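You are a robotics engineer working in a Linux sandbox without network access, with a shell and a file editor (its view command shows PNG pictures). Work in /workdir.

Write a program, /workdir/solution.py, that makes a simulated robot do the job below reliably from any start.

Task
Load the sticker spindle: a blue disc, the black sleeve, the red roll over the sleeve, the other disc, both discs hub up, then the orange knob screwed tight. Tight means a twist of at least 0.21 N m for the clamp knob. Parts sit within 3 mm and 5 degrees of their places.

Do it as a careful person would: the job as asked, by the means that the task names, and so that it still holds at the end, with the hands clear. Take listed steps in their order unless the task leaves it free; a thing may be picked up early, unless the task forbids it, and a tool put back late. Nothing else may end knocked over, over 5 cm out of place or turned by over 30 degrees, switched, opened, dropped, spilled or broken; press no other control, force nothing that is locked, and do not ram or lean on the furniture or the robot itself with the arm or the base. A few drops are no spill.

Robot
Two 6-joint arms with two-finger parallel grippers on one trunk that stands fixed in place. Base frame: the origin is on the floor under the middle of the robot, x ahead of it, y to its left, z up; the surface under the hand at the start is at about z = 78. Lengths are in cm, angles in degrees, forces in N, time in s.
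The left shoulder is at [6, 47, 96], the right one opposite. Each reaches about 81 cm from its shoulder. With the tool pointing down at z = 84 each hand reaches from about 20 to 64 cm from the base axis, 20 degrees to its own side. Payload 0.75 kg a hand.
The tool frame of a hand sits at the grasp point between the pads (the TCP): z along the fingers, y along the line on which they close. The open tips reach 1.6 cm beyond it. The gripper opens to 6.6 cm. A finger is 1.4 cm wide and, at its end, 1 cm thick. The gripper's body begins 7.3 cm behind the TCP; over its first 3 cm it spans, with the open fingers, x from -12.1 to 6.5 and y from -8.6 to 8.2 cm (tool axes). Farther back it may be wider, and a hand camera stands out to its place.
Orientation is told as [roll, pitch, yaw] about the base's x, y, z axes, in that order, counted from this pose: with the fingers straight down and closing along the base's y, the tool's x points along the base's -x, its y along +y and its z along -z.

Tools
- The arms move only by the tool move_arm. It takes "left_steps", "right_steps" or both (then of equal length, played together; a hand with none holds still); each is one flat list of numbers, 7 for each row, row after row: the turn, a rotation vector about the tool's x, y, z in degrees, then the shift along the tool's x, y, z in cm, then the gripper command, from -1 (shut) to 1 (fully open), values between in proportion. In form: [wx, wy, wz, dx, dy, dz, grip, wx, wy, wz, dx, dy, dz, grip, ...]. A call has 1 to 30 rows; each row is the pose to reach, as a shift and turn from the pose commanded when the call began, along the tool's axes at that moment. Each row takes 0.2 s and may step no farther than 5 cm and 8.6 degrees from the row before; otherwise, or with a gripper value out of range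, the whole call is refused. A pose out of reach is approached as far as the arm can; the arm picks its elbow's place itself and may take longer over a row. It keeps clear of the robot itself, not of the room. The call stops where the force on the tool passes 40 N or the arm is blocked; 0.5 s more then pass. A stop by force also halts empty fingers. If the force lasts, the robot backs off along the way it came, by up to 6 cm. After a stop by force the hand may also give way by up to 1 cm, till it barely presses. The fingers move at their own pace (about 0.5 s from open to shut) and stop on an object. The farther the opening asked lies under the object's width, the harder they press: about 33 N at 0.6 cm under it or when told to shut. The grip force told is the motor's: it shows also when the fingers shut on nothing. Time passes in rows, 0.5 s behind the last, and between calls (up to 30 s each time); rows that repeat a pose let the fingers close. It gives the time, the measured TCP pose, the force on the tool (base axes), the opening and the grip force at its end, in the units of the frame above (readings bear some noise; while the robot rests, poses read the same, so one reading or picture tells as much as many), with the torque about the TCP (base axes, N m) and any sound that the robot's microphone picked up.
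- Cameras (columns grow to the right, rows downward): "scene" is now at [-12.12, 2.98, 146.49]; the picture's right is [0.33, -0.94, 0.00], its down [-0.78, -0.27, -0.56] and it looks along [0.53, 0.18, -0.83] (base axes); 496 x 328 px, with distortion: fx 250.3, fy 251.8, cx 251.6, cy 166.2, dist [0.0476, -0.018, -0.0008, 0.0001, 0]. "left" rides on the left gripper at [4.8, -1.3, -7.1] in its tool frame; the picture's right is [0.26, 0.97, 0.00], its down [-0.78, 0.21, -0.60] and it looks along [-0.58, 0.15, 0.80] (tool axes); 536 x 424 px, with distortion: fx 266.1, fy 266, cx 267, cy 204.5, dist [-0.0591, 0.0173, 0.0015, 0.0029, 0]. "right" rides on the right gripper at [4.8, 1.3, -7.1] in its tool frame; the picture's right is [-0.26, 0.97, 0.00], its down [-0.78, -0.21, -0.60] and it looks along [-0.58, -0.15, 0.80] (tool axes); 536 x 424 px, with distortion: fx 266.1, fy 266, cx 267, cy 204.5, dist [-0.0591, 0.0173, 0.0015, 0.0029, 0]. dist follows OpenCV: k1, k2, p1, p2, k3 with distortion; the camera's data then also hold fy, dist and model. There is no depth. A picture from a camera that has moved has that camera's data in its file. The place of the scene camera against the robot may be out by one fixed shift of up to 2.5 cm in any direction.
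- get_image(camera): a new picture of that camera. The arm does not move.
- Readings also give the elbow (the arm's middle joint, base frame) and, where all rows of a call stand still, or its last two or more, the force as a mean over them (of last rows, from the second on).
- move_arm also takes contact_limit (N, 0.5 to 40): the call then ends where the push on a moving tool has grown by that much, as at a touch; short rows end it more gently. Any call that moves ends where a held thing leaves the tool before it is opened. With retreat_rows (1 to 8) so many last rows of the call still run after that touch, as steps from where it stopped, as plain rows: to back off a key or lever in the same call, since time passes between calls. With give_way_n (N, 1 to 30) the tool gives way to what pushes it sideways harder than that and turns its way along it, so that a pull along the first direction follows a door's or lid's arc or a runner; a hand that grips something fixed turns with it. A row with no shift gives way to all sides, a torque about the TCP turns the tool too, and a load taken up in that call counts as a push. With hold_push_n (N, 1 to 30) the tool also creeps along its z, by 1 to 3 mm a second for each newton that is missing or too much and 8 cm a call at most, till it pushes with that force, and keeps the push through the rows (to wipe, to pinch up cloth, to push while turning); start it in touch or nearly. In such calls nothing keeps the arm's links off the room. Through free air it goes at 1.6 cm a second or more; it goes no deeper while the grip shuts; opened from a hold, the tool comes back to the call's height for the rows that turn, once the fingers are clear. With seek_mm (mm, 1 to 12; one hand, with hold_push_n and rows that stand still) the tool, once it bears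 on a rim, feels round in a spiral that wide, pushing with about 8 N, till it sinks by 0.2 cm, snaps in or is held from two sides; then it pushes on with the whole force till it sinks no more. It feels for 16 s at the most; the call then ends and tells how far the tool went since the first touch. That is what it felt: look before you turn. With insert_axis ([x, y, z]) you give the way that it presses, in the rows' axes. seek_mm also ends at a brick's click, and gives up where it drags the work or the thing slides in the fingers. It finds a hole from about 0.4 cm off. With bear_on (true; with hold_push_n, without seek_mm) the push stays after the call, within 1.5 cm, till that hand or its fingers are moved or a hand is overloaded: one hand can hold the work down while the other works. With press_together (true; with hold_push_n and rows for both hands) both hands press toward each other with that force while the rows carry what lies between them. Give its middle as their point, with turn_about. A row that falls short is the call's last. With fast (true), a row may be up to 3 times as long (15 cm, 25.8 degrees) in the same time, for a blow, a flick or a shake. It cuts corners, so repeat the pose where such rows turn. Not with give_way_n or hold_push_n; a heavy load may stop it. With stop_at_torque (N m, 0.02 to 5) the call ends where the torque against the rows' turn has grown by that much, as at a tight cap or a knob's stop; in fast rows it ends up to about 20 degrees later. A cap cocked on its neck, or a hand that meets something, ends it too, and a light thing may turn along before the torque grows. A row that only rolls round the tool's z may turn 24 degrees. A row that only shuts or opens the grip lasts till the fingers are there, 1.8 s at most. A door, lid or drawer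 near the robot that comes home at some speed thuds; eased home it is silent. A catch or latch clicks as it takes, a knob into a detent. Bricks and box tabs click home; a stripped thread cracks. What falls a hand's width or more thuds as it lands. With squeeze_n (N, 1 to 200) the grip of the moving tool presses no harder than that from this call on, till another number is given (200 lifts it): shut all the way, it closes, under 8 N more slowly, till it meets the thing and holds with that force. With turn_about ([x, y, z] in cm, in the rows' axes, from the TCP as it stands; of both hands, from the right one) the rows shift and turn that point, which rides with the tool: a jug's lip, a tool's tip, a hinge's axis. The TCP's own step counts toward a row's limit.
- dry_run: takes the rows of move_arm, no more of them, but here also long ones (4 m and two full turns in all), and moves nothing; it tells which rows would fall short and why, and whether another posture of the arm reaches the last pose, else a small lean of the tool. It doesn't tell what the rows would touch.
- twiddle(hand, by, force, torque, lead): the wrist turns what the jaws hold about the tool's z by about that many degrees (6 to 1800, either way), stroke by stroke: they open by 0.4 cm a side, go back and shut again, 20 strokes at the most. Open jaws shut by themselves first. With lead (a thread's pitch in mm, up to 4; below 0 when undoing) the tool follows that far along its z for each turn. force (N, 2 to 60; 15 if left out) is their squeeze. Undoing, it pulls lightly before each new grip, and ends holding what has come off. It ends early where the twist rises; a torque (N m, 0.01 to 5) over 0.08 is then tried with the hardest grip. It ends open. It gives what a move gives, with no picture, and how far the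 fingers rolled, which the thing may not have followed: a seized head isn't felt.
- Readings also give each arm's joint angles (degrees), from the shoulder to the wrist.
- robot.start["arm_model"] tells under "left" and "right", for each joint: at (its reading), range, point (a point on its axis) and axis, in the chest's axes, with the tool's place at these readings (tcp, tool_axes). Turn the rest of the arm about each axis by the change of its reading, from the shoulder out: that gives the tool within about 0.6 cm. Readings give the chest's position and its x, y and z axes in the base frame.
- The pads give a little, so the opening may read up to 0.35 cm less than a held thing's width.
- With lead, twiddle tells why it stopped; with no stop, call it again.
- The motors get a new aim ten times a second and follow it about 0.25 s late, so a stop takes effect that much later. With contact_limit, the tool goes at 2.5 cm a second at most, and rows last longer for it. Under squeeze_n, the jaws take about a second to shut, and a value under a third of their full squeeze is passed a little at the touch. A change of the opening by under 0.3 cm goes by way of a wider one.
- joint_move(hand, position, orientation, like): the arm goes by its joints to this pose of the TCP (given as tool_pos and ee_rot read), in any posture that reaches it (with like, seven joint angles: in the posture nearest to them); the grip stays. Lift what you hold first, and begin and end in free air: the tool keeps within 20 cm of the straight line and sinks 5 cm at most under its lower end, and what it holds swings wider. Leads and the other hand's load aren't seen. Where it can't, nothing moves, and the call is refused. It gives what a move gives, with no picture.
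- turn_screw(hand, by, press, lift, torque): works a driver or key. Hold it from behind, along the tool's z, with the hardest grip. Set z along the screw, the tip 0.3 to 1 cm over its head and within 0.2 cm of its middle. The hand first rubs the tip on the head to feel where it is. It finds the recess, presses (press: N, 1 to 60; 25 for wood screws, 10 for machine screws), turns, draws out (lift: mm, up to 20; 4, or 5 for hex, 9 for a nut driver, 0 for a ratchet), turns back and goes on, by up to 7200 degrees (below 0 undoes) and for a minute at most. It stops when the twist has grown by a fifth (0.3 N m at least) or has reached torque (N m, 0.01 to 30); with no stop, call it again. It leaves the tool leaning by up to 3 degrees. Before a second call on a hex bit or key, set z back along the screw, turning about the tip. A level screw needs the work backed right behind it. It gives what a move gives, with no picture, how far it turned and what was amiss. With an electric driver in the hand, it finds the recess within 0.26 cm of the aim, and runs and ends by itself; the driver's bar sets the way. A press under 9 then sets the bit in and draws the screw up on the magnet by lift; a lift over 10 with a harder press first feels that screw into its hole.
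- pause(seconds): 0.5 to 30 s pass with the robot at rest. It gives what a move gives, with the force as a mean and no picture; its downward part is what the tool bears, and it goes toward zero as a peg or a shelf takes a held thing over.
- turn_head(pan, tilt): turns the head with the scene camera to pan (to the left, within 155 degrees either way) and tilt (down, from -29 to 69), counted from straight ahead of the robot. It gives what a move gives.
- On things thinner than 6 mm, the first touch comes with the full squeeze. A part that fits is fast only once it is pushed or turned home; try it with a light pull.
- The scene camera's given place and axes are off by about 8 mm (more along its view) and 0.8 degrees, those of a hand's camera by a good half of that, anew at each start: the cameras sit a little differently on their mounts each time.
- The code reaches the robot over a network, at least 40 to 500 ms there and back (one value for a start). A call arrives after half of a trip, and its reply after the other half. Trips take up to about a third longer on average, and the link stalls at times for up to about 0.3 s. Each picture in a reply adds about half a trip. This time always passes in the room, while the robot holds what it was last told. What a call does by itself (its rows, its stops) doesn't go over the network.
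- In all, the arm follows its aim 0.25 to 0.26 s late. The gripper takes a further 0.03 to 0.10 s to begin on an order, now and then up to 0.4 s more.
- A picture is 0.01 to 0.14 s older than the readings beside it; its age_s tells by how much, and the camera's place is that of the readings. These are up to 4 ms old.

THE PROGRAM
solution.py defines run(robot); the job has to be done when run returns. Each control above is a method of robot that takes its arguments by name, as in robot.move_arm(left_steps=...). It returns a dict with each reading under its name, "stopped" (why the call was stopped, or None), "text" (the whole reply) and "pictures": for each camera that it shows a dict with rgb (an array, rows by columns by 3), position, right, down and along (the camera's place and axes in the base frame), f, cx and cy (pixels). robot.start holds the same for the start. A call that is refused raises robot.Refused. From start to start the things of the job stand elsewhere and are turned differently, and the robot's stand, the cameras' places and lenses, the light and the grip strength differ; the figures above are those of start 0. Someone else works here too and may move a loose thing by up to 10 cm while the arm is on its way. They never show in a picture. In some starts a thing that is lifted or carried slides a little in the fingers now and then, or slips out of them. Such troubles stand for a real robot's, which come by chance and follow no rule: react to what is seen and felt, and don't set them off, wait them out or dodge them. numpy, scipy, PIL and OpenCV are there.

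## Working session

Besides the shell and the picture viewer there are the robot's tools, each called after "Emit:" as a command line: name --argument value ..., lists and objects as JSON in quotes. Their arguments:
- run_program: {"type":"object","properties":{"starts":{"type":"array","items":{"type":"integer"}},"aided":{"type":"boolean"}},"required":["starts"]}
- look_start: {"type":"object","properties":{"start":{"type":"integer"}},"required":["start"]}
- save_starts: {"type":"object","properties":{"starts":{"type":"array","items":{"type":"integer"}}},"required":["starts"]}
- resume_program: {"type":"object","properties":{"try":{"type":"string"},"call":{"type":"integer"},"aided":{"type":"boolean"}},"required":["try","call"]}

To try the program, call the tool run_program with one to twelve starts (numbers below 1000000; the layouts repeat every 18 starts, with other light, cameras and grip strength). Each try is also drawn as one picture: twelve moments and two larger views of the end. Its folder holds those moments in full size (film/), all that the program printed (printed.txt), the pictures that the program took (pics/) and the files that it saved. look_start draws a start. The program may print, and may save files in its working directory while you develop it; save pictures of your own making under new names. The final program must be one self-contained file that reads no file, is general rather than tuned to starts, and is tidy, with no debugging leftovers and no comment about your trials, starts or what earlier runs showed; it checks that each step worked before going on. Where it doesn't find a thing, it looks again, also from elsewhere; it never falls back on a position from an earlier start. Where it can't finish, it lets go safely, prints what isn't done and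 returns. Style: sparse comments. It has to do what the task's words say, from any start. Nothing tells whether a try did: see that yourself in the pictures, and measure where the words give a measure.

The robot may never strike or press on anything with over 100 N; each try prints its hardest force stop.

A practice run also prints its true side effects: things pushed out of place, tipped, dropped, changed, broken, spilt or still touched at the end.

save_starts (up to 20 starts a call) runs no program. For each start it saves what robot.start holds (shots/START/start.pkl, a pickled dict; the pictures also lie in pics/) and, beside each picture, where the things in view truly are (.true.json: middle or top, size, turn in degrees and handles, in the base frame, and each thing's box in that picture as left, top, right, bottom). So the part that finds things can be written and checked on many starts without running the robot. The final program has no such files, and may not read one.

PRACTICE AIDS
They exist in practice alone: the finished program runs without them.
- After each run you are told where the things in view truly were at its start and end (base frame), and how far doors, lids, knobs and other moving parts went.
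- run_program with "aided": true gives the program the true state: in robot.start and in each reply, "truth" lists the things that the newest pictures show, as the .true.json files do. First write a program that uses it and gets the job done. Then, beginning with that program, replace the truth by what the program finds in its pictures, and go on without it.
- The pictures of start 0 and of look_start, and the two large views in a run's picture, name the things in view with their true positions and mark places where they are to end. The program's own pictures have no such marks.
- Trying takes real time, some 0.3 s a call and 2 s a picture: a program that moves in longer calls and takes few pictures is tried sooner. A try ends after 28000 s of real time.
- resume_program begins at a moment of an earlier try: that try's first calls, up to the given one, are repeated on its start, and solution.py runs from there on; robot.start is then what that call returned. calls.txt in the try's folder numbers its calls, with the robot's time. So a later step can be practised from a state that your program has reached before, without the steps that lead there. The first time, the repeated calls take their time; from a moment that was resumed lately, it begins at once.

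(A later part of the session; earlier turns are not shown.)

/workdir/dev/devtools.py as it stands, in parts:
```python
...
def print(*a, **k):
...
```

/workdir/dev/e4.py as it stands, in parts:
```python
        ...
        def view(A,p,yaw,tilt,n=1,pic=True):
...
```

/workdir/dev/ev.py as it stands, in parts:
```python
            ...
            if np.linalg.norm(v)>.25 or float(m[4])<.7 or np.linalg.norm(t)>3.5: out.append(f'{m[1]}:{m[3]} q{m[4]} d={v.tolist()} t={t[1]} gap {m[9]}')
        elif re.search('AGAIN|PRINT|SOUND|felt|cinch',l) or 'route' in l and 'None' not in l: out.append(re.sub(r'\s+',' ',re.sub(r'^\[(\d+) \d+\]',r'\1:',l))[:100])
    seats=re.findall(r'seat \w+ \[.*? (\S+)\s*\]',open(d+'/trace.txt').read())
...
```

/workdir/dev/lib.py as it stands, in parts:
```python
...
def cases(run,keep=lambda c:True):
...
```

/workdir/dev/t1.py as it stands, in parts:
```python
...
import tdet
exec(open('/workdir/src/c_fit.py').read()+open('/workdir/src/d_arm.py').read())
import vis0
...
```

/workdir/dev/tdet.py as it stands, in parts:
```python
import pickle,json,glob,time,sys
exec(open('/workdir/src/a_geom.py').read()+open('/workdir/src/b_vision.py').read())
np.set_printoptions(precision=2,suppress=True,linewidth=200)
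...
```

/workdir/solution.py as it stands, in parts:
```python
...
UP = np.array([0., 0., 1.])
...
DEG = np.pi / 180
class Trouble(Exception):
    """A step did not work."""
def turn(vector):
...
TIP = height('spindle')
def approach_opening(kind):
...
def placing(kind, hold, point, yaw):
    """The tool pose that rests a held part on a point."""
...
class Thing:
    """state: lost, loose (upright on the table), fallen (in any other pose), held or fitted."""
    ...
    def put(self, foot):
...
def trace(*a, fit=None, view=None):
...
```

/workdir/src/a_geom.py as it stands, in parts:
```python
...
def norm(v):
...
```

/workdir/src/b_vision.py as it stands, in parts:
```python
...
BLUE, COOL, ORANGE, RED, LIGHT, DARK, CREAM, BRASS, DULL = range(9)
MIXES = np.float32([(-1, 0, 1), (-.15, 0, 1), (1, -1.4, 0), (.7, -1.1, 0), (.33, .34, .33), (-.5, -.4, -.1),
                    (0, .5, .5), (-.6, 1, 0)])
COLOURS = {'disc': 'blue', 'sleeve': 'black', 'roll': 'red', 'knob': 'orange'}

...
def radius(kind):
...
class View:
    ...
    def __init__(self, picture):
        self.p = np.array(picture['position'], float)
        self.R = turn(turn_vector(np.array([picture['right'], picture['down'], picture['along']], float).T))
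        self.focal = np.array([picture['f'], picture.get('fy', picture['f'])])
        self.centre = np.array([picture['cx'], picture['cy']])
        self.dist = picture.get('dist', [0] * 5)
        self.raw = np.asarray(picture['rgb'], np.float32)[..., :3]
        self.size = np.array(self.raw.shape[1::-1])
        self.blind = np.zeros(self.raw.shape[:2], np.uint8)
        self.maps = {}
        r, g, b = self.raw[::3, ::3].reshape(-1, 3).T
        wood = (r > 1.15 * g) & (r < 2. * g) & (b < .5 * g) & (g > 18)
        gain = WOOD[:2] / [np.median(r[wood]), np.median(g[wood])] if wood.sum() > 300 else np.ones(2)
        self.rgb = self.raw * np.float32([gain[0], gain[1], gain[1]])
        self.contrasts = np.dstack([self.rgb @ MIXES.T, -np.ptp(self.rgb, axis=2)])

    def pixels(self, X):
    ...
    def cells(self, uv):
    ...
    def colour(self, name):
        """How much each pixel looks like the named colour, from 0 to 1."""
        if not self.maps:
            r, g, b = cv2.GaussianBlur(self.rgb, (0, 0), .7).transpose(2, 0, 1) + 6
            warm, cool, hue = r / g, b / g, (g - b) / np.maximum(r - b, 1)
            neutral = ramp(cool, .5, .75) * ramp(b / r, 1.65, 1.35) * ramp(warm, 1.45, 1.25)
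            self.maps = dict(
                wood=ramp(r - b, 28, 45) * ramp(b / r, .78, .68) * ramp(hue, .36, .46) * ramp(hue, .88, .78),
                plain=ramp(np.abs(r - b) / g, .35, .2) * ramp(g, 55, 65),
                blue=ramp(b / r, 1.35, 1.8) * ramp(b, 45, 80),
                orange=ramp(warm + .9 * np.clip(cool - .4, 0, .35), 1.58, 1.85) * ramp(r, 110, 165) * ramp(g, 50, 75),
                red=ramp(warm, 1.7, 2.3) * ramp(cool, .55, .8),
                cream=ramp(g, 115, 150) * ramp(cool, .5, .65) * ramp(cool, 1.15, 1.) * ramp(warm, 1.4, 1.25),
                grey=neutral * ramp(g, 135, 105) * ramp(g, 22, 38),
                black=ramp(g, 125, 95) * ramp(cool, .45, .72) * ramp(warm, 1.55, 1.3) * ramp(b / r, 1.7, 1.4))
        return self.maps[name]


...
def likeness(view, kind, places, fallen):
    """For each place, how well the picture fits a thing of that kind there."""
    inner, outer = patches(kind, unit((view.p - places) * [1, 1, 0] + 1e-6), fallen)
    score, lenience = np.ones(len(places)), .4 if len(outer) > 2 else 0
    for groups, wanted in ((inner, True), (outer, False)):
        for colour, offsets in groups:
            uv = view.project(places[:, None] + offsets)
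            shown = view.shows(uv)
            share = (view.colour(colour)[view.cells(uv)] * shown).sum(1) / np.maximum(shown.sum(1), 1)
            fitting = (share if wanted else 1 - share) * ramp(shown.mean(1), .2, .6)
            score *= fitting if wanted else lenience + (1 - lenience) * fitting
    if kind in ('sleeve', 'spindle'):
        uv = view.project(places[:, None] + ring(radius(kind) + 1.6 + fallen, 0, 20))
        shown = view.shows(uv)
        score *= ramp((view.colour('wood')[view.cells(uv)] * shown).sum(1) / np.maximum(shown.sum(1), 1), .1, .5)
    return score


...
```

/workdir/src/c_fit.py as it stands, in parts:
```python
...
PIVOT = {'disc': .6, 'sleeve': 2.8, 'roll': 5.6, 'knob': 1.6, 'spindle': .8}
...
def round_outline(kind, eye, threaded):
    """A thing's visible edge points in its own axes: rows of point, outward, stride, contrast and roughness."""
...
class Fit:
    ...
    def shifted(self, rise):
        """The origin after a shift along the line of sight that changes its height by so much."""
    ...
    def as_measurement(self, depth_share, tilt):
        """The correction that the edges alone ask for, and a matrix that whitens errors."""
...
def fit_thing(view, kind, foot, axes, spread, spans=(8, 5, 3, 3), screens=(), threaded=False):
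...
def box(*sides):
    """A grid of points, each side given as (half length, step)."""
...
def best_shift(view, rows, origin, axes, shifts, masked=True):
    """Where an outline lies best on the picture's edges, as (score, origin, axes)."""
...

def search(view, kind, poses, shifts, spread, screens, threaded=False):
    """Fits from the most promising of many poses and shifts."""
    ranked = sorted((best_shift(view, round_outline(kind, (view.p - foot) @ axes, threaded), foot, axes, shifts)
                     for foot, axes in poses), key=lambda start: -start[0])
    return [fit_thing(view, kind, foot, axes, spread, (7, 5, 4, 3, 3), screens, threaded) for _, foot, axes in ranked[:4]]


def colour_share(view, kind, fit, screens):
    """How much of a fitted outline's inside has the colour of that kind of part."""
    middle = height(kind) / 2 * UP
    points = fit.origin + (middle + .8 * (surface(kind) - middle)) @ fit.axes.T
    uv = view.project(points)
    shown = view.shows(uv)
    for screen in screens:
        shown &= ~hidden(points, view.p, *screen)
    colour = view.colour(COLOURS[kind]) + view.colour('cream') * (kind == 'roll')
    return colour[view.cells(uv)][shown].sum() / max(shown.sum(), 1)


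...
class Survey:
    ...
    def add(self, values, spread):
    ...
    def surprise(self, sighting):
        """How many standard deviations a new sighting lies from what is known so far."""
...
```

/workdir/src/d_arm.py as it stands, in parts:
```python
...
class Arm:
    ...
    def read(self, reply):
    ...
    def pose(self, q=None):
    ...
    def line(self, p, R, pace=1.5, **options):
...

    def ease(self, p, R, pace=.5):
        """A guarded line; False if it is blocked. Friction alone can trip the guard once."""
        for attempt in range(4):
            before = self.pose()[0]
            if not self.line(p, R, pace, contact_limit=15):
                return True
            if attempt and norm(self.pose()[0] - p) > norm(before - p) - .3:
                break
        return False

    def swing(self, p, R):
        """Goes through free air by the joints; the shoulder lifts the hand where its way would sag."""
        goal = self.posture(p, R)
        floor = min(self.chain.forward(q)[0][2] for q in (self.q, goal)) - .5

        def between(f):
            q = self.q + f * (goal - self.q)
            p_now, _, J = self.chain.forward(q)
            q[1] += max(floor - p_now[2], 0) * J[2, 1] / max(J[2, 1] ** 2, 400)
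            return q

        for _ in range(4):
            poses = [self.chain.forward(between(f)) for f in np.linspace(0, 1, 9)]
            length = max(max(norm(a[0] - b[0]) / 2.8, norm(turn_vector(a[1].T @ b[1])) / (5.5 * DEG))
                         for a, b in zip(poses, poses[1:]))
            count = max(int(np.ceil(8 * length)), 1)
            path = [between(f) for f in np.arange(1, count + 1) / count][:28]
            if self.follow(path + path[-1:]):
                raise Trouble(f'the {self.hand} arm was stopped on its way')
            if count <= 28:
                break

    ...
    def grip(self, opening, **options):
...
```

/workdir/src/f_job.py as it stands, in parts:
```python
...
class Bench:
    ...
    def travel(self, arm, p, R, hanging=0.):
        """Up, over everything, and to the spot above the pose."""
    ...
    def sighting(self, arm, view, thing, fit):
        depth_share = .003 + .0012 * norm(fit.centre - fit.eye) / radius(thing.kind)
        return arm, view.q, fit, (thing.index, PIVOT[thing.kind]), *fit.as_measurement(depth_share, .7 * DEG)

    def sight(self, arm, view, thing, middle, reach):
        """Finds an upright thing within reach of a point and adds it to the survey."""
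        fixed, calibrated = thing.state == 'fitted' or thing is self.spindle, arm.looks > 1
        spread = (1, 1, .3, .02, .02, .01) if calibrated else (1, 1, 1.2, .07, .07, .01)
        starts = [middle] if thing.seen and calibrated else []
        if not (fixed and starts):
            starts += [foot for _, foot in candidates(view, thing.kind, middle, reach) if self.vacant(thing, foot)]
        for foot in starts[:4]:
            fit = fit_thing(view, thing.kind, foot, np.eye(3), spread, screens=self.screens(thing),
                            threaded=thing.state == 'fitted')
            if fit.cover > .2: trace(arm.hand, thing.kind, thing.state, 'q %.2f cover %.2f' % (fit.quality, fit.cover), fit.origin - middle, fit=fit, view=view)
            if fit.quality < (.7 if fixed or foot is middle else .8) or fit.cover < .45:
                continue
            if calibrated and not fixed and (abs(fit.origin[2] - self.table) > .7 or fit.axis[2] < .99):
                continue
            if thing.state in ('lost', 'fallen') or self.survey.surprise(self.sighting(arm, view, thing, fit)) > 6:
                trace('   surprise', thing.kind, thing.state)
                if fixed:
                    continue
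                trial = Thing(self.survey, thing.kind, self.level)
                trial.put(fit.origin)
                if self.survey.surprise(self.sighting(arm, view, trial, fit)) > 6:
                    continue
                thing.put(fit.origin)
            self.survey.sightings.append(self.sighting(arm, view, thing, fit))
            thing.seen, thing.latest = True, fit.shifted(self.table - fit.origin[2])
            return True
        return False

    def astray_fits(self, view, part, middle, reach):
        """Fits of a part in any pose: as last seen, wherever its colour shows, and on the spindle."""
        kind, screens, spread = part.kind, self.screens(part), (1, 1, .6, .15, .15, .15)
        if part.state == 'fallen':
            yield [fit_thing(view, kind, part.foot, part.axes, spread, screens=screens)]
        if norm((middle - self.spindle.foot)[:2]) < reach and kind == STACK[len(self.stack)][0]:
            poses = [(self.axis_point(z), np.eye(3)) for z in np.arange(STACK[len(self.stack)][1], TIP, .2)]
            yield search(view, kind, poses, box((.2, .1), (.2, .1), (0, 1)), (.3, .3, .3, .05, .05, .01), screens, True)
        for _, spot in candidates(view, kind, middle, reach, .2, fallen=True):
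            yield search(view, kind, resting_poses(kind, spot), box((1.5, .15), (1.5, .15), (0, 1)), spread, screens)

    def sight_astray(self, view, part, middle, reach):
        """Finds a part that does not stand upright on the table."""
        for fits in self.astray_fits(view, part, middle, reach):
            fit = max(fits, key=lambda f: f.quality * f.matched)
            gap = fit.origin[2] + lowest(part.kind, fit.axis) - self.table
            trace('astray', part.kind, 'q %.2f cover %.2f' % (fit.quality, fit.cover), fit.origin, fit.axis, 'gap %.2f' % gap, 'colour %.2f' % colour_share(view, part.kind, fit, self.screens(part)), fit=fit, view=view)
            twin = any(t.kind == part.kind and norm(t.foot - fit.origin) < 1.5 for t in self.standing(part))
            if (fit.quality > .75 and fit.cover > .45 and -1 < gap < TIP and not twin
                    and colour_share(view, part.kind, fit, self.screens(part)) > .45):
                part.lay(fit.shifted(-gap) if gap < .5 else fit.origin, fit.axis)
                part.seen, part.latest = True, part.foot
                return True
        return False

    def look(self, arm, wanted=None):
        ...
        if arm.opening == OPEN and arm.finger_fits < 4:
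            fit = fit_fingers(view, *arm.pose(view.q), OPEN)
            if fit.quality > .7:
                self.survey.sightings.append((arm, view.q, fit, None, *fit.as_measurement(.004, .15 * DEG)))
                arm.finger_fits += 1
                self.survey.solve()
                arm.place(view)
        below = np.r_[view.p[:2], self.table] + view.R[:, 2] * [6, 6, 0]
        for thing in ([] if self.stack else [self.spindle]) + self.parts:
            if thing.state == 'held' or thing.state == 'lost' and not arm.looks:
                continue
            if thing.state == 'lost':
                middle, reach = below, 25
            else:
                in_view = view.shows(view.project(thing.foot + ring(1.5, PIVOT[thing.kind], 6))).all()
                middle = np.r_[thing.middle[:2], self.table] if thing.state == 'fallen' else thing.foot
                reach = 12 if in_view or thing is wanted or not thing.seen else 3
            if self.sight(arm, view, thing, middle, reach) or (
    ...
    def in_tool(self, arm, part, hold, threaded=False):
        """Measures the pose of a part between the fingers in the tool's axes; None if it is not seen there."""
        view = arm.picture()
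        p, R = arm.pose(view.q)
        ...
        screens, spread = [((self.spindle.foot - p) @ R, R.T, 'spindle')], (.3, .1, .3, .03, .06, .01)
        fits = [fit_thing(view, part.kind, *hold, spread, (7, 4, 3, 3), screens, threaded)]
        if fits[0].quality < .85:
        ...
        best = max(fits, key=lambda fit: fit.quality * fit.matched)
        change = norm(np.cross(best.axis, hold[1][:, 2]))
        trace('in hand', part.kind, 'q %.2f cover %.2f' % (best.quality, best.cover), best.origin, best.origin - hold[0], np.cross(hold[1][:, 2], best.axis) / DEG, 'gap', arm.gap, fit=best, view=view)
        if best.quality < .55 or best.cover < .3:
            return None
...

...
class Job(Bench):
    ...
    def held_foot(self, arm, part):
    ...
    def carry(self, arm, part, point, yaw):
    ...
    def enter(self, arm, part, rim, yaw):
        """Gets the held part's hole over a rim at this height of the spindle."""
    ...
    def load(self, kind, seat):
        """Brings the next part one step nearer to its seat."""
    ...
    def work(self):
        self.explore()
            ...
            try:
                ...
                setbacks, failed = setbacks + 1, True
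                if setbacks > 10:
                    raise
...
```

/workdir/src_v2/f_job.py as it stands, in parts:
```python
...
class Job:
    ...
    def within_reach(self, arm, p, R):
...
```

View /workdir/dev/z.png

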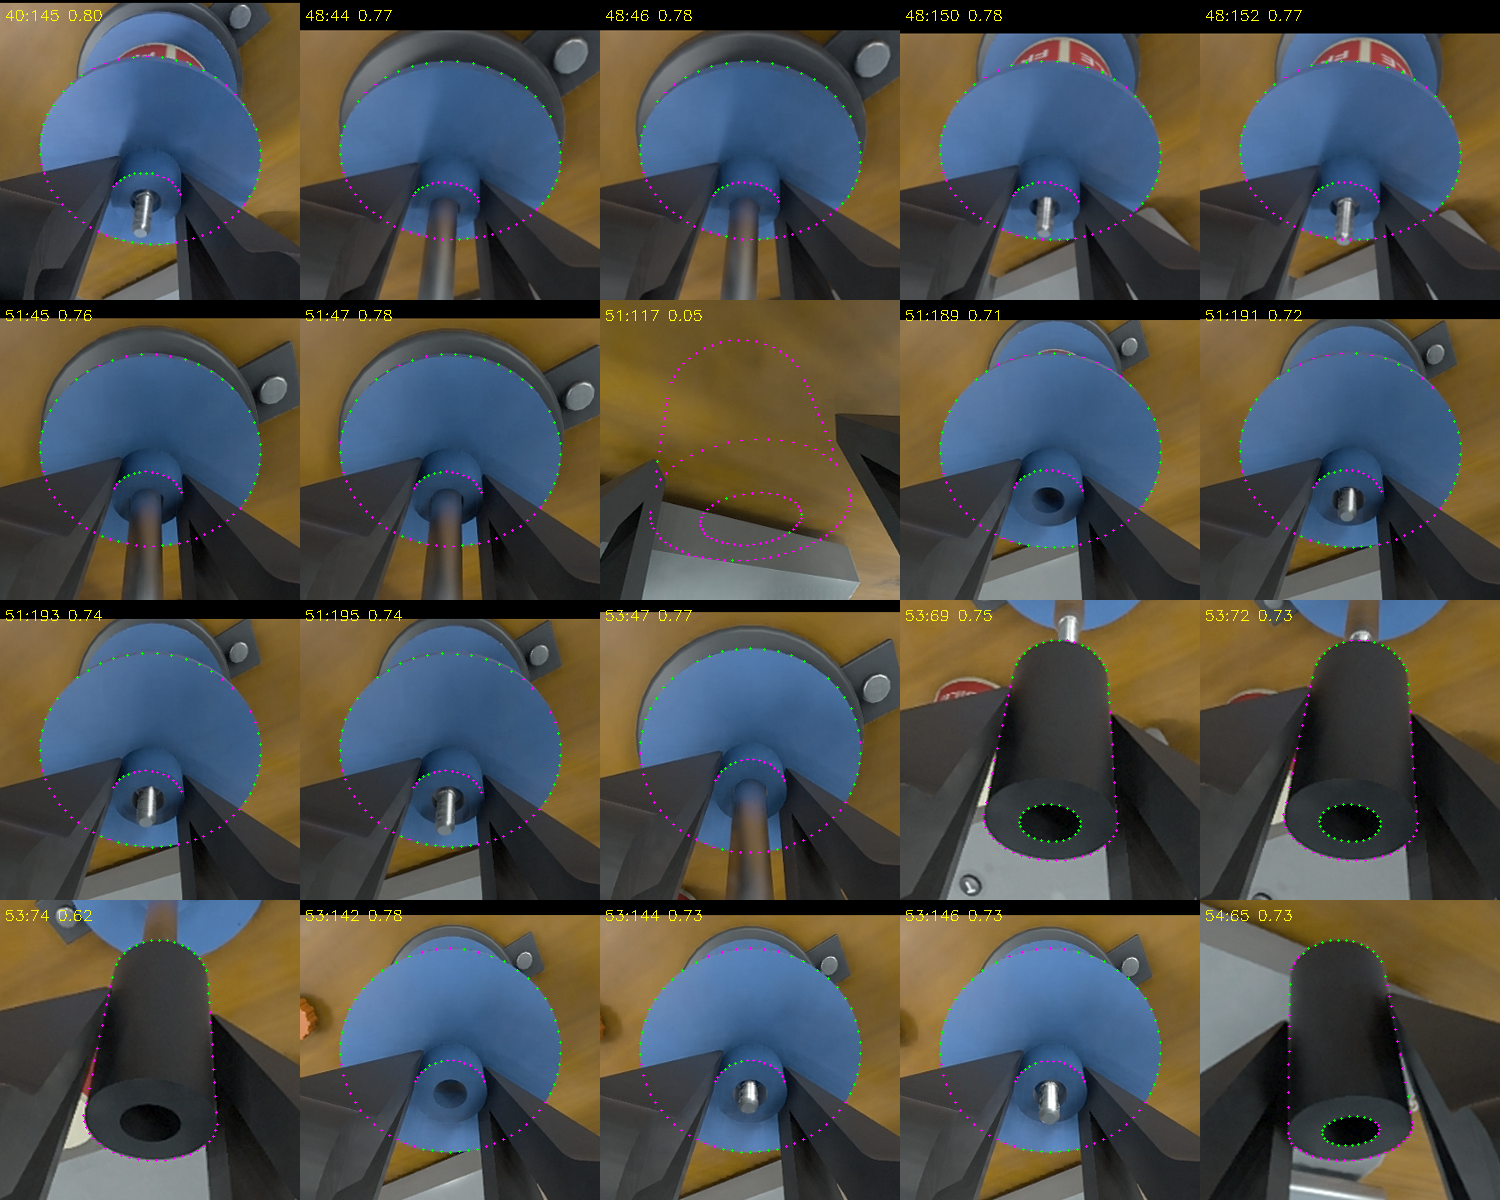

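```bash
cd /workdir && python - <<'EOF'
p='src/b_vision.py'; s=open(p).read()
s=s.replace("""        self.contrasts = np.dstack([self.rgb @ MIXES.T, -np.ptp(self.rgb, axis=2)])
""","""        vivid = np.ptp(self.rgb, axis=2) + .7 * np.maximum(self.rgb.min(2) - 75, 0)
        self.contrasts = np.dstack([self.rgb @ MIXES.T, -vivid])
""")
open(p,'w').write(s)
EOF
cat > dev/s4.py <<'EOF'
import sys,time; sys.path.insert(0,'/workdir/dev')
from lib import *
from collections import defaultdict
S=defaultdict(list); odd=[]; spread=(.3,.1,.3,.03,.06,.01)
for c,v in cases('015',lambda c:c['kind']=='sleeve' and c['q']>.45 and c['cover']>.3 and c['looks']>1):
    row=[]
    for k,th in ((0,0),(.7,90),(.7,75),(.7,60),(.5,45)):
        v.contrasts[...,DULL]=-np.ptp(v.rgb,axis=2)-k*np.maximum(v.rgb.min(2)-th,0)
        if c['inhand']: f=fit_thing(v,'sleeve',*c['hold'],spread,(7,4,3,3),c['screens'],c['threaded'])
        else: f=fit_thing(v,'sleeve',c['foot'],np.eye(3),c['spread'],screens=c['screens'],threaded=c['threaded'])
        if k==0: o=f.origin
        row+=[f.quality,norm(f.origin-o)]
    S[c['inhand'],c['threaded']].append(row)
for k in sorted(S):
    a=np.array(S[k]); print(k,len(a)); print(' q p3',np.percentile(a[:,0::2],3,axis=0),'p15',np.percentile(a[:,0::2],15,axis=0),'mean',a[:,0::2].mean(0),'shift p50/95',np.percentile(a[:,1::2],[50,95],axis=0).ravel())
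EOF
python dev/s4.py
```

```text
(False, False) 84
 q p3 [0.73 0.74 0.86 0.88 0.88] p15 [0.95 0.94 0.94 0.95 0.95] mean [0.97 0.97 0.98 0.98 0.98] shift p50/95 [0.   0.   0.   0.   0.01 0.   0.01 0.04 0.05 0.04]
(False, True) 83
 q p3 [0.86 0.57 0.49 0.52 0.66] p15 [0.95 0.92 0.93 0.95 0.95] mean [0.98 0.95 0.95 0.95 0.96] shift p50/95 [0.   0.   0.   0.01 0.01 0.   0.24 0.21 0.19 0.13]
(True, False) 60
 q p3 [0.67 0.84 0.86 0.86 0.86] p15 [0.74 0.93 0.95 0.97 0.97] mean [0.9  0.96 0.97 0.97 0.98] shift p50/95 [0.   0.   0.   0.   0.   0.   0.04 0.03 0.02 0.02]
(True, True) 48
 q p3 [0.64 0.9  0.92 0.93 0.94] p15 [0.93 0.95 0.96 0.97 0.97] mean [0.95 0.98 0.98 0.99 0.99] shift p50/95 [0.   0.   0.   0.   0.01 0.   0.02 0.02 0.03 0.03]
```

```bash
cd /workdir && sed -i "s/c\['cover'\]>.3 and/c['cover']>.45 and not c['inhand'] and c['threaded'] and/; s/(.5,45))/(.6,55))/" dev/s4.py && python dev/s4.py; grep -n "knob" runs/015_start51/trace.txt | sed -n '30,60p' | cut -c1-150; python dev/calls.py 015_start51 228 237 | cut -c1-300
```

```text
(False, True) 71
 q p3 [0.92 0.92 0.92 0.92 0.93] p15 [0.95 0.95 0.97 0.98 0.98] mean [0.98 0.98 0.99 0.99 0.99] shift p50/95 [0.   0.   0.   0.01 0.01 0.   0.02 0.04 0.06 0.05]
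228 338 r 3 [ 0.33 -2.07 -0.03 -1.41 -0.08 -4.6   0.44]  [42.38, 1.82, 92.13] [-0.7, -15.5, 61.9] F [-0.5, -1.2, -5.5] T [0.18, -0.09, 0.0] 4.78 0.0  
229 340 r 5 [ 1.72  3.79  6.1   3.34  0.63 -8.21  0.44]  [39.37, -2.55, 99.65] [-1.1, -12.7, 55.4] F [9.1, 10.5, 2.1] T [0.18, -0.09, 0.03] 4.78 0.0  
230 342 r 2 [0. 0. 0. 0. 0. 0. 1.]  [39.4, -2.59, 99.58] [-1.3, -12.7, 55.4] F [4.1, 6.0, 3.7] T [-0.19, 0.09, -0.01] 6.57 0.0  
231 get_image {'camera': 'right'}
232 347 r 15 [ -0.7   14.74   4.05  32.73  -0.14 -12.61   1.  ]  [19.53, -31.11, 105.54] [0.1, 0.3, 51.3] F [4.7, 5.8, 3.0] T [0.08, -0.14, -0.05] 6.57 0.0  
233 351 l 17 [ -0.59   2.39   0.28 -35.14   0.02  14.17   1.  ]  [42.09, 2.97, 92.3] [0.7, 0.6, -50.3] F [-12.0, 15.1, -3.6] T [-0.1, -0.05, 0.02] 6.59 0.1  
234 352 l 6 [ 0.59 -2.31  0.47 -0.35 -0.61  0.84  0.39] {'contact_limit': 15} [42.08, 2.72, 91.53] [0.6, 0.3, -50.5] F [-0.9, 1.6, -2.9] T [-0.09, -0.16, 0.01] 4.6 0.0 stopped in row 3 (left hand): the force on the tool changed  
235 354 l 4 [ 0.41 -1.56  0.2  -0.2  -0.31  0.61  0.39] {'contact_limit': 15} [41.99, 2.77, 91.31] [0.5, 0.6, -50.5] F [-8.8, 10.2, -2.7] T [-0.1, -0.04, -0.02] 4.6 0.1 stopped in row 3 (left hand): the force on the tool changed  
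236 354 l 2 [0.   0.   0.   0.   0.   0.   0.39]  [42.0, 2.76, 91.33] [0.5, 0.6, -50.5] F [-8.2, 9.2, -4.0] T [-0.16, -0.07, -0.02] 4.6 0.0  
237 356 l 3 [-0.01  0.85 -0.03  0.04  0.01 -0.85  0.39]  [41.95, 2.79, 92.78] [0.4, 0.6, -50.5] F [-11.5, 14.1, -3.5] T [-0.11, -0.12, 0.03] 4.6 0.1  
```

```bash
cd /workdir && grep -h "lower.*stopped" runs/015*/trace.txt | cut -c1-95 | head -40; python - <<'EOF'
import pickle,glob,numpy as np
np.set_printoptions(precision=1,suppress=True)
for d in sorted(glob.glob('/workdir/runs/01[45]*')):
    L=pickle.load(open(d+'/log.pkl','rb'))
    for i,(n,k,o) in enumerate(L):
        if n=='move_arm' and k.get('contact_limit')==15 and o['stopped']:
            h='left' if 'left_steps' in k else 'right'; print(d[-11:],i,o[h+'_tool_pos'],o[h+'_wrist_force'],o['stopped'][25:140])
EOF
```

```text
[75 120]   lower 3.85 [-0.06  0.15  9.6 ] [-6.8, -8.1, -2.0] stopped in row 6 (right hand): the
[46 86]   lower 1.45 [-0.13  0.03  1.58] [-5.5, 6.7, -2.2] stopped in row 3 (left hand): the fo
[78 129]   lower 3.85 [0.1  0.12 9.43] [-4.2, -5.9, -1.7] stopped in row 5 (right hand): the fo
[80 132]   lower 3.85 [0.07 0.03 9.4 ] [-3.9, -5.7, -1.9] stopped in row 3 (right hand): the fo
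[91 144]   lower 3.85 [-0.18 -0.16  6.32] [-0.6, -1.8, 0.1] stopped in row 6 (right hand): the 
[93 147]   lower 3.85 [-0.19 -0.17  5.72] [-2.3, -1.3, -1.4] stopped in row 4 (right hand): the
[95 149]   lower 3.85 [-0.2  -0.16  5.11] [1.0, 1.4, 3.3] stopped in row 5 (right hand): the fo
[97 151]   lower 3.85 [-0.18 -0.17  4.9 ] [0.0, -0.3, 1.4] stopped in row 4 (right hand): the f
[153 225]   lower 9.95 [-0.08 -0.06  9.59] [2.1, 3.5, 0.8] stopped in row 3 (right hand): the f
[124 198]   lower 6.75 [0.15 0.23 7.59] [-0.3, 0.0, 2.2] stopped in row 6 (right hand): the for
[125 200]   lower 6.75 [0.18 0.27 7.58] [1.7, 1.7, 4.6] stopped in row 4 (right hand): the forc
[128 213]   lower 1.88 [0.14 0.26 3.19] [1.1, 1.3, 6.5] stopped in row 4 (right hand): the forc
[49 82]   lower 1.45 [-0.07  0.07  1.41] [4.2, -5.2, 1.3] stopped in row 3 (left hand): the for
[79 135]   lower 3.85 [ 0.11 -0.21  9.35] [-0.5, -0.1, 1.8] stopped in row 6 (left hand): the f
[81 139]   lower 3.85 [-0.09  0.09  8.94] [-3.7, 6.3, -2.2] stopped in row 4 (left hand): the f
[83 143]   lower 3.85 [-0.12  0.15  4.67] [0.9, -3.0, 4.2] stopped in row 12 (left hand): the f
[114 188]   lower 9.95 [-0.23 -0.33 10.72] [-6.3, -11.0, -3.8] stopped in row 3 (right hand): t
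[122 199]   lower 6.75 [ 0.05 -0.15  7.68] [-0.2, -2.1, -0.2] stopped in row 3 (right hand): th
[123 201]   lower 6.75 [-0.02 -0.18  7.68] [-6.6, -9.6, -3.6] stopped in row 2 (right hand): th
[140 268]   lower 1.88 [0.13 0.15 3.19] [-5.2, -6.0, 0.6] stopped in row 4 (right hand): the fo
[147 277]   lower 1.88 [0.04 0.04 1.98] [-1.1, -0.4, -1.2] stopped in row 3 (right hand): the f
[186 339]   lower 9.95 [-0.08  0.17  9.59] [-6.0, 8.4, -2.4] stopped in row 6 (left hand): the 
[188 341]   lower 8.25 [-0.02 -0.02  8.63] [6.5, -10.4, 1.2] stopped in row 3 (left hand): the 
014_start42 56 [44.66, -7.42, 83.09] [-6.3, 9.0, -1.8] nd): the force on the tool changed by as much as was asked; the commanded pose now lies on the row's line, as far a
014_start47 176 [41.93, 3.11, 90.87] [9.9, -13.0, 2.0] nd): the force on the tool changed by as much as was asked; the commanded pose now lies on the row's line, as far a
015_start51 234 [42.08, 2.72, 91.53] [-0.9, 1.6, -2.9] nd): the force on the tool changed by as much as was asked; the commanded pose now lies on the row's line, as far a
015_start51 235 [41.99, 2.77, 91.31] [-8.8, 10.2, -2.7] nd): the force on the tool changed by as much as was asked; the commanded pose now lies on the row's line, as far a
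```

```bash
cd /workdir && python - <<'EOF'
p='src/b_vision.py'; s=open(p).read()
s=s.replace(".7 * np.maximum(self.rgb.min(2) - 75, 0)",".6 * np.maximum(self.rgb.min(2) - 55, 0)")
s=s.replace("'roll': 'red', 'knob'","'roll': 'red or cream', 'knob'")
s=s.replace("""        return self.maps[name]""","""        return np.maximum.reduce([self.maps[part] for part in name.split(' or ')])""")
s=s.replace("""    score, lenience = np.ones""","""    score, lenience = np.ones""")
open(p,'w').write(s)
p='src/c_fit.py'; s=open(p).read()
s=s.replace("""    colour = view.colour(COLOURS[kind]) + view.colour('cream') * (kind == 'roll')
    return colour[view.cells(uv)][shown].sum() / max(shown.sum(), 1)""","""    return view.colour(COLOURS[kind])[view.cells(uv)][shown].sum() / max(shown.sum(), 1)""")
open(p,'w').write(s)
p='src/d_arm.py'; s=open(p).read()
a=s.index('    def ease('); b=s.index('    def swing(')
s=s[:a]+'''    def ease(self, p, R):
        """A guarded line; False if it is blocked. The joints' friction alone can trip a low guard."""
        return any(not self.line(p, R, .5, contact_limit=limit) or norm(self.pose()[0] - p) < .3
                   for limit in (15, 21, 28))

'''+s[b:]
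open(p,'w').write(s)
p='src/f_job.py'; s=open(p).read()
s=s.replace("if fit.quality < (.7 if fixed or foot is middle else .8) or fit.cover < .45:","if fit.quality < .65 or fit.cover < .45:")
s=s.replace("if (fit.quality > .75 and fit.cover > .45","if (fit.quality > .7 and fit.cover > .45")
s=s.replace("""        for thing in ([] if self.stack else [self.spindle]) + self.parts:
""","""        bare = all(part.state != 'fitted' for part in self.parts)
        for thing in [self.spindle] * bare + self.parts:
""")
a=s.index("        fits = [fit_thing(view, part.kind, *hold"); b=s.index("        change = norm(np.cross(best.axis")
s=s[:a]+'''        best = fit_thing(view, part.kind, *hold, spread, (7, 4, 3, 3), screens, threaded)
        if best.quality < .72:
            swings = [turn([0, tilt * DEG, 0]) for tilt in range(-30, 31, 5)]
            poses = [(UP + swing @ (hold[0] - UP), swing @ hold[1]) for swing in swings]
            other = search(view, part.kind, poses, box((1.5, .1), (0, 1), (2, .1)), spread, screens, threaded)
            best = other if other.matched > 1.15 * best.matched + 3 else best
'''+s[b:]
s=s.replace("if best.quality < .55 or best.cover < .3:","if best.quality < .5 or best.cover < .3:")
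s=s.replace("            yield [fit_thing(view, kind, part.foot, part.axes, spread, screens=screens)]","            yield fit_thing(view, kind, part.foot, part.axes, spread, screens=screens)")
s=s.replace("""        for fits in self.astray_fits(view, part, middle, reach):
            fit = max(fits, key=lambda f: f.quality * f.matched)
""","""        for fit in self.astray_fits(view, part, middle, reach):
""")
s=s.replace("""            if thing.state in ('lost', 'fallen') or self.survey.surprise(self.sighting(arm, view, thing, fit)) > 6:
                trace('   surprise', thing.kind, thing.state)
                if fixed:
                    continue
                trial = Thing(self.survey, thing.kind, self.level)
                trial.put(fit.origin)
                if self.survey.surprise(self.sighting(arm, view, trial, fit)) > 6:
                    continue
                thing.put(fit.origin)
            self.survey.sightings.append(self.sighting(arm, view, thing, fit))
            thing.seen, thing.latest = True, fit.shifted(self.table - fit.origin[2])
            return True
""","""            depth_share = .003 + .0012 * norm(fit.centre - fit.eye) / radius(thing.kind)
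            measurement = fit.as_measurement(depth_share, .7 * DEG)
            places = [thing.index] if thing.state in ('loose', 'fitted') else []
            if not fixed:
                places.append(np.r_[self.survey.add(fit.origin[:2], 3.), self.level])
            for index in places:
                sighting = arm, view.q, fit, (index, PIVOT[thing.kind]), *measurement
                if self.survey.surprise(sighting) < 6:
                    self.survey.sightings.append(sighting)
                    return True
""") if False else s
open(p,'w').write(s)
p='src/c_fit.py'; s=open(p).read()
a=s.index('def search('); b=s.index('def colour_share(')
s=s[:a]+'''def search(view, kind, poses, shifts, spread, screens, threaded=False):
    """The best of the fits from the most promising poses and shifts."""
    ranked = sorted((best_shift(view, round_outline(kind, (view.p - foot) @ axes, threaded), foot, axes, shifts)
                     for foot, axes in poses), key=lambda start: -start[0])
    fits = [fit_thing(view, kind, *start[1:], spread, (7, 5, 4, 3, 3), screens, threaded) for start in ranked[:4]]
    return max(fits, key=lambda fit: fit.quality * fit.matched)


'''+s[b:]
open(p,'w').write(s)
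EOF
cat > dev/x3.py <<'EOF'


# experiment: every part is let fall once
class Job(Job):
    def thread(self, arm, part, rest, yaw):
        rng = self.__dict__.setdefault('rng', np.random.default_rng(int(abs(self.robot.start['left_tool_pos'][0] * 1000))))
        done = self.__dict__.setdefault('dropped', set())
        if id(part) in done or part.kind not in KINDS:
            return super().thread(arm, part, rest, yaw)
        done.add(id(part))
        mode = rng.choice(MODES)
        if mode == 'axis':
            self.carry(arm, part, self.spindle.foot, yaw)
            if rng.random() < .5: self.enter(arm, part, TIP, yaw); mode = 'entered'
        else:
            spot = part.foot + rng.uniform(0, .7) * (self.spindle.foot - part.foot)
            p, R = placing(part.kind, part.hold, spot + rng.uniform(5, 13) * UP, yaw)
            if mode == 'tilt':
                R = R @ turn([0, rng.choice([-1, 1]) * rng.uniform(20, 40) * DEG, 0])
            self.travel(arm, p, R)
            arm.line(arm.chain.within_reach(p, R), R)
        trace('DROP', part.kind, mode, self.held_foot(arm, part) - self.spindle.foot)
        arm.grip(approach_opening(part.kind))
        raise Trouble('dropped for the test')
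KINDS = ('disc', 'sleeve', 'roll', 'knob'); MODES = ['way', 'way', 'tilt', 'axis']
EOF
sed -i 's/if setbacks > 10:/if setbacks > 8:/' src/f_job.py; dev/mk.sh dev/x3.py; sed -i 's/if setbacks > 8:/if setbacks > 8 or "not found" in str(trouble):/' solution.py; python dev/lint.py solution.py | grep -v "unused local"; sed -i 's/AGAIN|PRINT/DROP|AGAIN|PRINT/' dev/ev.py
```

```text
unused top {'time'}
unused attrs set()
unknown self attrs {'__dict__'}
long lines [239, 1531, 1558, 1561]
```

Emit:
run_program --starts '[1,2,3,4,6,8]'

```text
start 1: the program ran to its end; ended at 647 s after 392 calls; force stops 0; side effects: none; picture: runs/016_start1/film.png
truly, at the start (base frame, cm): guide disc middle [38.3, 13.4, 78.9], turned 74.0 degrees; core sleeve middle [32.6, -15.4, 80.2], turned -51.0 degrees; sticker roll middle [47.1, -24.5, 80.8], turned -126.0 degrees; guide disc middle [51.5, 8.5, 78.9], turned -95.0 degrees; clamp knob middle [34.3, -10.1, 78.9], turned 71.0 degrees; parcel scale tare button middle [57.6, -25.0, 84.4], slid to -0.0 (shut 0.0, open 0.2); parcel scale middle [69.5, -19.0, 97.0], turned -90.0 degrees; rubber stamp middle [66.0, -46.0, 90.9], turned -80.0 degrees
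truly, at the end (base frame, cm): guide disc middle [42.3, -7.5, 86.5], turned 59.0 degrees; sticker roll middle [42.1, -7.7, 82.6], turned -96.0 degrees; guide disc middle [42.2, -7.6, 80.3], turned -154.0 degrees; clamp knob middle [42.1, -7.5, 88.3], turned 149.0 degrees; parcel scale tare button middle [57.6, -25.0, 84.4], slid to -0.0 (shut 0.0, open 0.2)
truly, parts that move: parcel scale tare button slides from 0 (shut) to 2 (open) mm: -0 at the start, -0 to -0 on the way, -0 at the end; mode dial turns from -40 (shut) to 40 (open) degrees: -40 at the start, -40 to -40 on the way, -40 at the end; undo key slides from 0 (shut) to 3 (open) mm: -0 at the start, -0 to -0 on the way, -0 at the end; print key slides from 0 (shut) to 3 (open) mm: -0 at the start, -0 to -0 on the way, -0 at the end; feed key slides from 0 (shut) to 3 (open) mm: -0 at the start, -0 to -0 on the way, -0 at the end
Trying again: dropped for the test
Trying again: dropped for the test
Trying again: dropped for the test
Trying again: dropped for the test
Trying again: dropped for the test
Trying again: the knob is not on its seat
Trying again: the knob is not on its seat
Trying again: the knob is not on its seat
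Stopped: the knob is not on its seat
Not done: the knob is not fitted, the knob is not tight

start 2: the program ran to its end; ended at 354 s after 184 calls; force stops 0; side effects: none; picture: runs/016_start2/film.png
truly, at the start (base frame, cm): guide disc middle [37.2, 18.2, 78.9], turned 151.0 degrees; core sleeve middle [52.5, 16.6, 80.2], turned 74.0 degrees; sticker roll middle [42.9, -6.5, 80.8], turned 164.0 degrees; guide disc middle [54.5, 26.9, 78.9], turned -105.0 degrees; clamp knob middle [39.3, 3.4, 78.9], turned -65.0 degrees; parcel scale tare button middle [62.6, -10.0, 84.4], slid to -0.0 (shut 0.0, open 0.2)
truly, at the end (base frame, cm): guide disc middle [47.2, 7.4, 80.3], turned 151.0 degrees; core sleeve middle [35.9, 62.1, 79.2], turned -80.0 degrees; sticker roll middle [42.9, -6.5, 80.8], turned 164.0 degrees; guide disc middle [54.5, 26.9, 78.9], turned -106.0 degrees; clamp knob middle [39.3, 3.4, 78.9], turned -65.0 degrees
truly, parts that move: parcel scale tare button slides from 0 (shut) to 2 (open) mm: -0 at the start, -0 to -0 on the way, -0 at the end; feed key slides from 0 (shut) to 3 (open) mm: -0 at the start, -0 to -0 on the way, -0 at the end; mode dial turns from -40 (shut) to 40 (open) degrees: -40 at the start, -40 to -40 on the way, -40 at the end; undo key slides from 0 (shut) to 3 (open) mm: -0 at the start, -0 to -0 on the way, -0 at the end; print key slides from 0 (shut) to 3 (open) mm: -0 at the start, -0 to -0 on the way, -0 at the end
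Trying again: dropped for the test
Trying again: dropped for the test
Trying again: there is no room to take the sleeve
Trying again: there is no room to take the sleeve
Trying again: there is no room to take the sleeve
Trying again: there is no room to take the sleeve
Trying again: there is no room to take the sleeve
Trying again: there is no room to take the sleeve
Stopped: there is no room to take the sleeve
Not done: the sleeve is not fitted, the roll is not fitted, the disc is not fitted, the knob is not fitted, the knob is not tight

start 3: the program ran to its end; ended at 640 s after 341 calls; force stops 1, the hardest at 40 N; side effects: none; picture: runs/016_start3/film.png
truly, at the start (base frame, cm): guide disc middle [34.1, 11.9, 78.9], turned -85.0 degrees; core sleeve middle [51.3, 7.3, 80.2], turned 89.0 degrees; sticker roll middle [35.0, -16.0, 80.8], turned -152.0 degrees; guide disc middle [46.5, 15.8, 78.9], turned -167.0 degrees; clamp knob middle [27.0, -6.6, 78.9], turned 104.0 degrees; parcel scale tare button middle [52.6, -20.0, 84.4], slid to -0.0 (shut 0.0, open 0.2); parcel scale middle [64.5, -14.0, 97.0], turned -90.0 degrees; rubber stamp middle [61.0, -41.0, 90.9], turned -80.0 degrees
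truly, at the end (base frame, cm): guide disc middle [37.2, -2.4, 80.3], turned -99.0 degrees; sticker roll middle [37.3, -2.4, 82.6], turned -123.0 degrees; guide disc middle [37.1, -2.5, 86.5], turned 160.0 degrees; clamp knob middle [37.2, -2.5, 88.3], turned 96.0 degrees; parcel scale tare button middle [52.6, -20.0, 84.4], slid to -0.0 (shut 0.0, open 0.2)
truly, parts that move: parcel scale tare button slides from 0 (shut) to 2 (open) mm: -0 at the start, -0 to -0 on the way, -0 at the end; mode dial turns from -40 (shut) to 40 (open) degrees: -40 at the start, -40 to -40 on the way, -40 at the end; undo key slides from 0 (shut) to 3 (open) mm: -0 at the start, -0 to -0 on the way, -0 at the end; printer lid turns from 0 (shut) to 105 (open) degrees: -0 at the start, -0 to -0 on the way, -0 at the end; print key slides from 0 (shut) to 3 (open) mm: -0 at the start, -0 to -0 on the way, -0 at the end; feed key slides from 0 (shut) to 3 (open) mm: -0 at the start, -0 to -0 on the way, -0 at the end
Trying again: dropped for the test
Trying again: dropped for the test
Trying again: dropped for the test
Trying again: dropped for the test
Trying again: dropped for the test
The spindle is loaded.

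start 4: the program ran to its end; ended at 215 s after 137 calls; force stops 0; side effects: none; picture: runs/016_start4/film.png
truly, at the start (base frame, cm): guide disc middle [39.8, 24.5, 78.9], turned -92.0 degrees; core sleeve middle [37.1, -13.0, 80.2], turned -135.0 degrees; sticker roll middle [28.3, -16.2, 80.8], turned -28.0 degrees; guide disc middle [40.1, 12.5, 78.9], turned 107.0 degrees; clamp knob middle [48.6, 4.7, 78.9], turned 121.0 degrees; parcel scale tare button middle [52.6, -20.0, 84.4], slid to -0.0 (shut 0.0, open 0.2)
truly, at the end (base frame, cm): guide disc middle [39.8, 24.5, 78.9], turned -92.0 degrees; core sleeve middle [40.4, -13.6, 79.2], turned -44.0 degrees; sticker roll middle [28.3, -16.2, 80.8], turned -28.0 degrees; guide disc middle [37.2, -2.5, 80.3], turned 134.0 degrees; clamp knob middle [48.6, 4.7, 78.9], turned 121.0 degrees; parcel scale tare button middle [52.6, -20.0, 84.4], slid to -0.0 (shut 0.0, open 0.2); parcel scale middle [64.5, -14.0, 97.0], turned -90.0 degrees; rubber stamp middle [61.0, -41.0, 90.9], turned -80.0 degrees
truly, parts that move: parcel scale tare button slides from 0 (shut) to 2 (open) mm: -0 at the start, -0 to -0 on the way, -0 at the end
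Trying again: dropped for the test
Trying again: dropped for the test
Trying again: row 1 steps farther than a row can; nothing moved
Trying again: row 1 steps farther than a row can; nothing moved
Trying again: row 1 steps farther than a row can; nothing moved
Trying again: row 1 steps farther than a row can; nothing moved
Trying again: row 1 steps farther than a row can; nothing moved
Trying again: row 1 steps farther than a row can; nothing moved
Stopped: row 1 steps farther than a row can; nothing moved
Stopped: row 1 steps farther than a row can; nothing moved
Stopped: row 1 steps farther than a row can; nothing moved
Not done: the sleeve is not fitted, the roll is not fitted, the disc is not fitted, the knob is not fitted, the knob is not tight

start 6: the program ran to its end; ended at 389 s after 217 calls; force stops 0; side effects: none; picture: runs/016_start6/film.png
truly, at the start (base frame, cm): guide disc middle [30.6, 25.7, 78.9], turned 117.0 degrees; core sleeve middle [45.5, -7.1, 80.2], turned 64.0 degrees; sticker roll middle [37.4, 0.9, 80.8], turned -75.0 degrees; guide disc middle [44.9, 25.3, 78.9], turned 13.0 degrees; clamp knob middle [29.1, 3.4, 78.9], turned -104.0 degrees; parcel scale tare button middle [52.6, -5.0, 84.4], slid to -0.0 (shut 0.0, open 0.2); parcel scale middle [64.5, 1.0, 97.0], turned -90.0 degrees; rubber stamp middle [61.0, -26.0, 90.9], turned -80.0 degrees
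truly, at the end (base frame, cm): guide disc middle [37.2, 12.5, 80.3], turned 103.0 degrees; core sleeve middle [37.2, 12.5, 83.4], turned 20.0 degrees; sticker roll middle [33.0, 37.6, 80.8], turned 17.0 degrees; guide disc middle [44.9, 25.3, 78.9], turned 13.0 degrees; clamp knob middle [29.1, 3.4, 78.9], turned -104.0 degrees; rubber stamp middle [61.0, -26.0, 90.9], turned -80.0 degrees
truly, parts that move: parcel scale tare button slides from 0 (shut) to 2 (open) mm: -0 at the start, -0 to -0 on the way, -0 at the end
Trying again: dropped for the test
Trying again: dropped for the test
Trying again: dropped for the test
Trying again: row 1 steps farther than a row can; nothing moved
Trying again: row 1 steps farther than a row can; nothing moved
Trying again: row 1 steps farther than a row can; nothing moved
Trying again: row 1 steps farther than a row can; nothing moved
Trying again: row 1 steps farther than a row can; nothing moved
Stopped: row 1 steps farther than a row can; nothing moved
Stopped: row 1 steps farther than a row can; nothing moved
Stopped: row 1 steps farther than a row can; nothing moved
Not done: the roll is not fitted, the disc is not fitted, the knob is not fitted, the knob is not tight

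start 8: the program ran to its end; ended at 569 s after 362 calls; force stops 0; side effects: none; picture: runs/016_start8/film.png
truly, at the start (base frame, cm): guide disc middle [36.4, 13.2, 78.9], turned -159.0 degrees; core sleeve middle [48.6, -3.5, 80.2], turned 93.0 degrees; sticker roll middle [49.4, -20.9, 80.8], turned -94.0 degrees; guide disc middle [49.3, 7.0, 78.9], turned -127.0 degrees; clamp knob middle [36.3, -2.9, 78.9], turned -52.0 degrees; parcel scale tare button middle [57.6, -25.0, 84.4], slid to -0.0 (shut 0.0, open 0.2); parcel scale middle [69.5, -19.0, 97.0], turned -90.0 degrees
truly, at the end (base frame, cm): guide disc middle [42.2, -7.5, 86.5], turned 177.0 degrees; core sleeve middle [42.2, -7.5, 83.4], turned 30.0 degrees; sticker roll middle [42.1, -7.6, 82.6], turned -60.0 degrees; guide disc middle [42.1, -7.5, 80.3], turned -160.0 degrees; clamp knob middle [42.2, -7.5, 88.3], turned -14.0 degrees; parcel scale tare button middle [57.6, -25.0, 84.4], slid to -0.0 (shut 0.0, open 0.2)
truly, parts that move: parcel scale tare button slides from 0 (shut) to 2 (open) mm: -0 at the start, -0 to -0 on the way, -0 at the end; mode dial turns from -40 (shut) to 40 (open) degrees: -40 at the start, -40 to -40 on the way, -40 at the end; undo key slides from 0 (shut) to 3 (open) mm: -0 at the start, -0 to -0 on the way, -0 at the end; feed key slides from 0 (shut) to 3 (open) mm: -0 at the start, -0 to -0 on the way, -0 at the end; print key slides from 0 (shut) to 3 (open) mm: -0 at the start, -0 to -0 on the way, -0 at the end
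Trying again: dropped for the test
Trying again: dropped for the test
Trying again: dropped for the test
Trying again: dropped for the test
Trying again: dropped for the test
The spindle is loaded.
```

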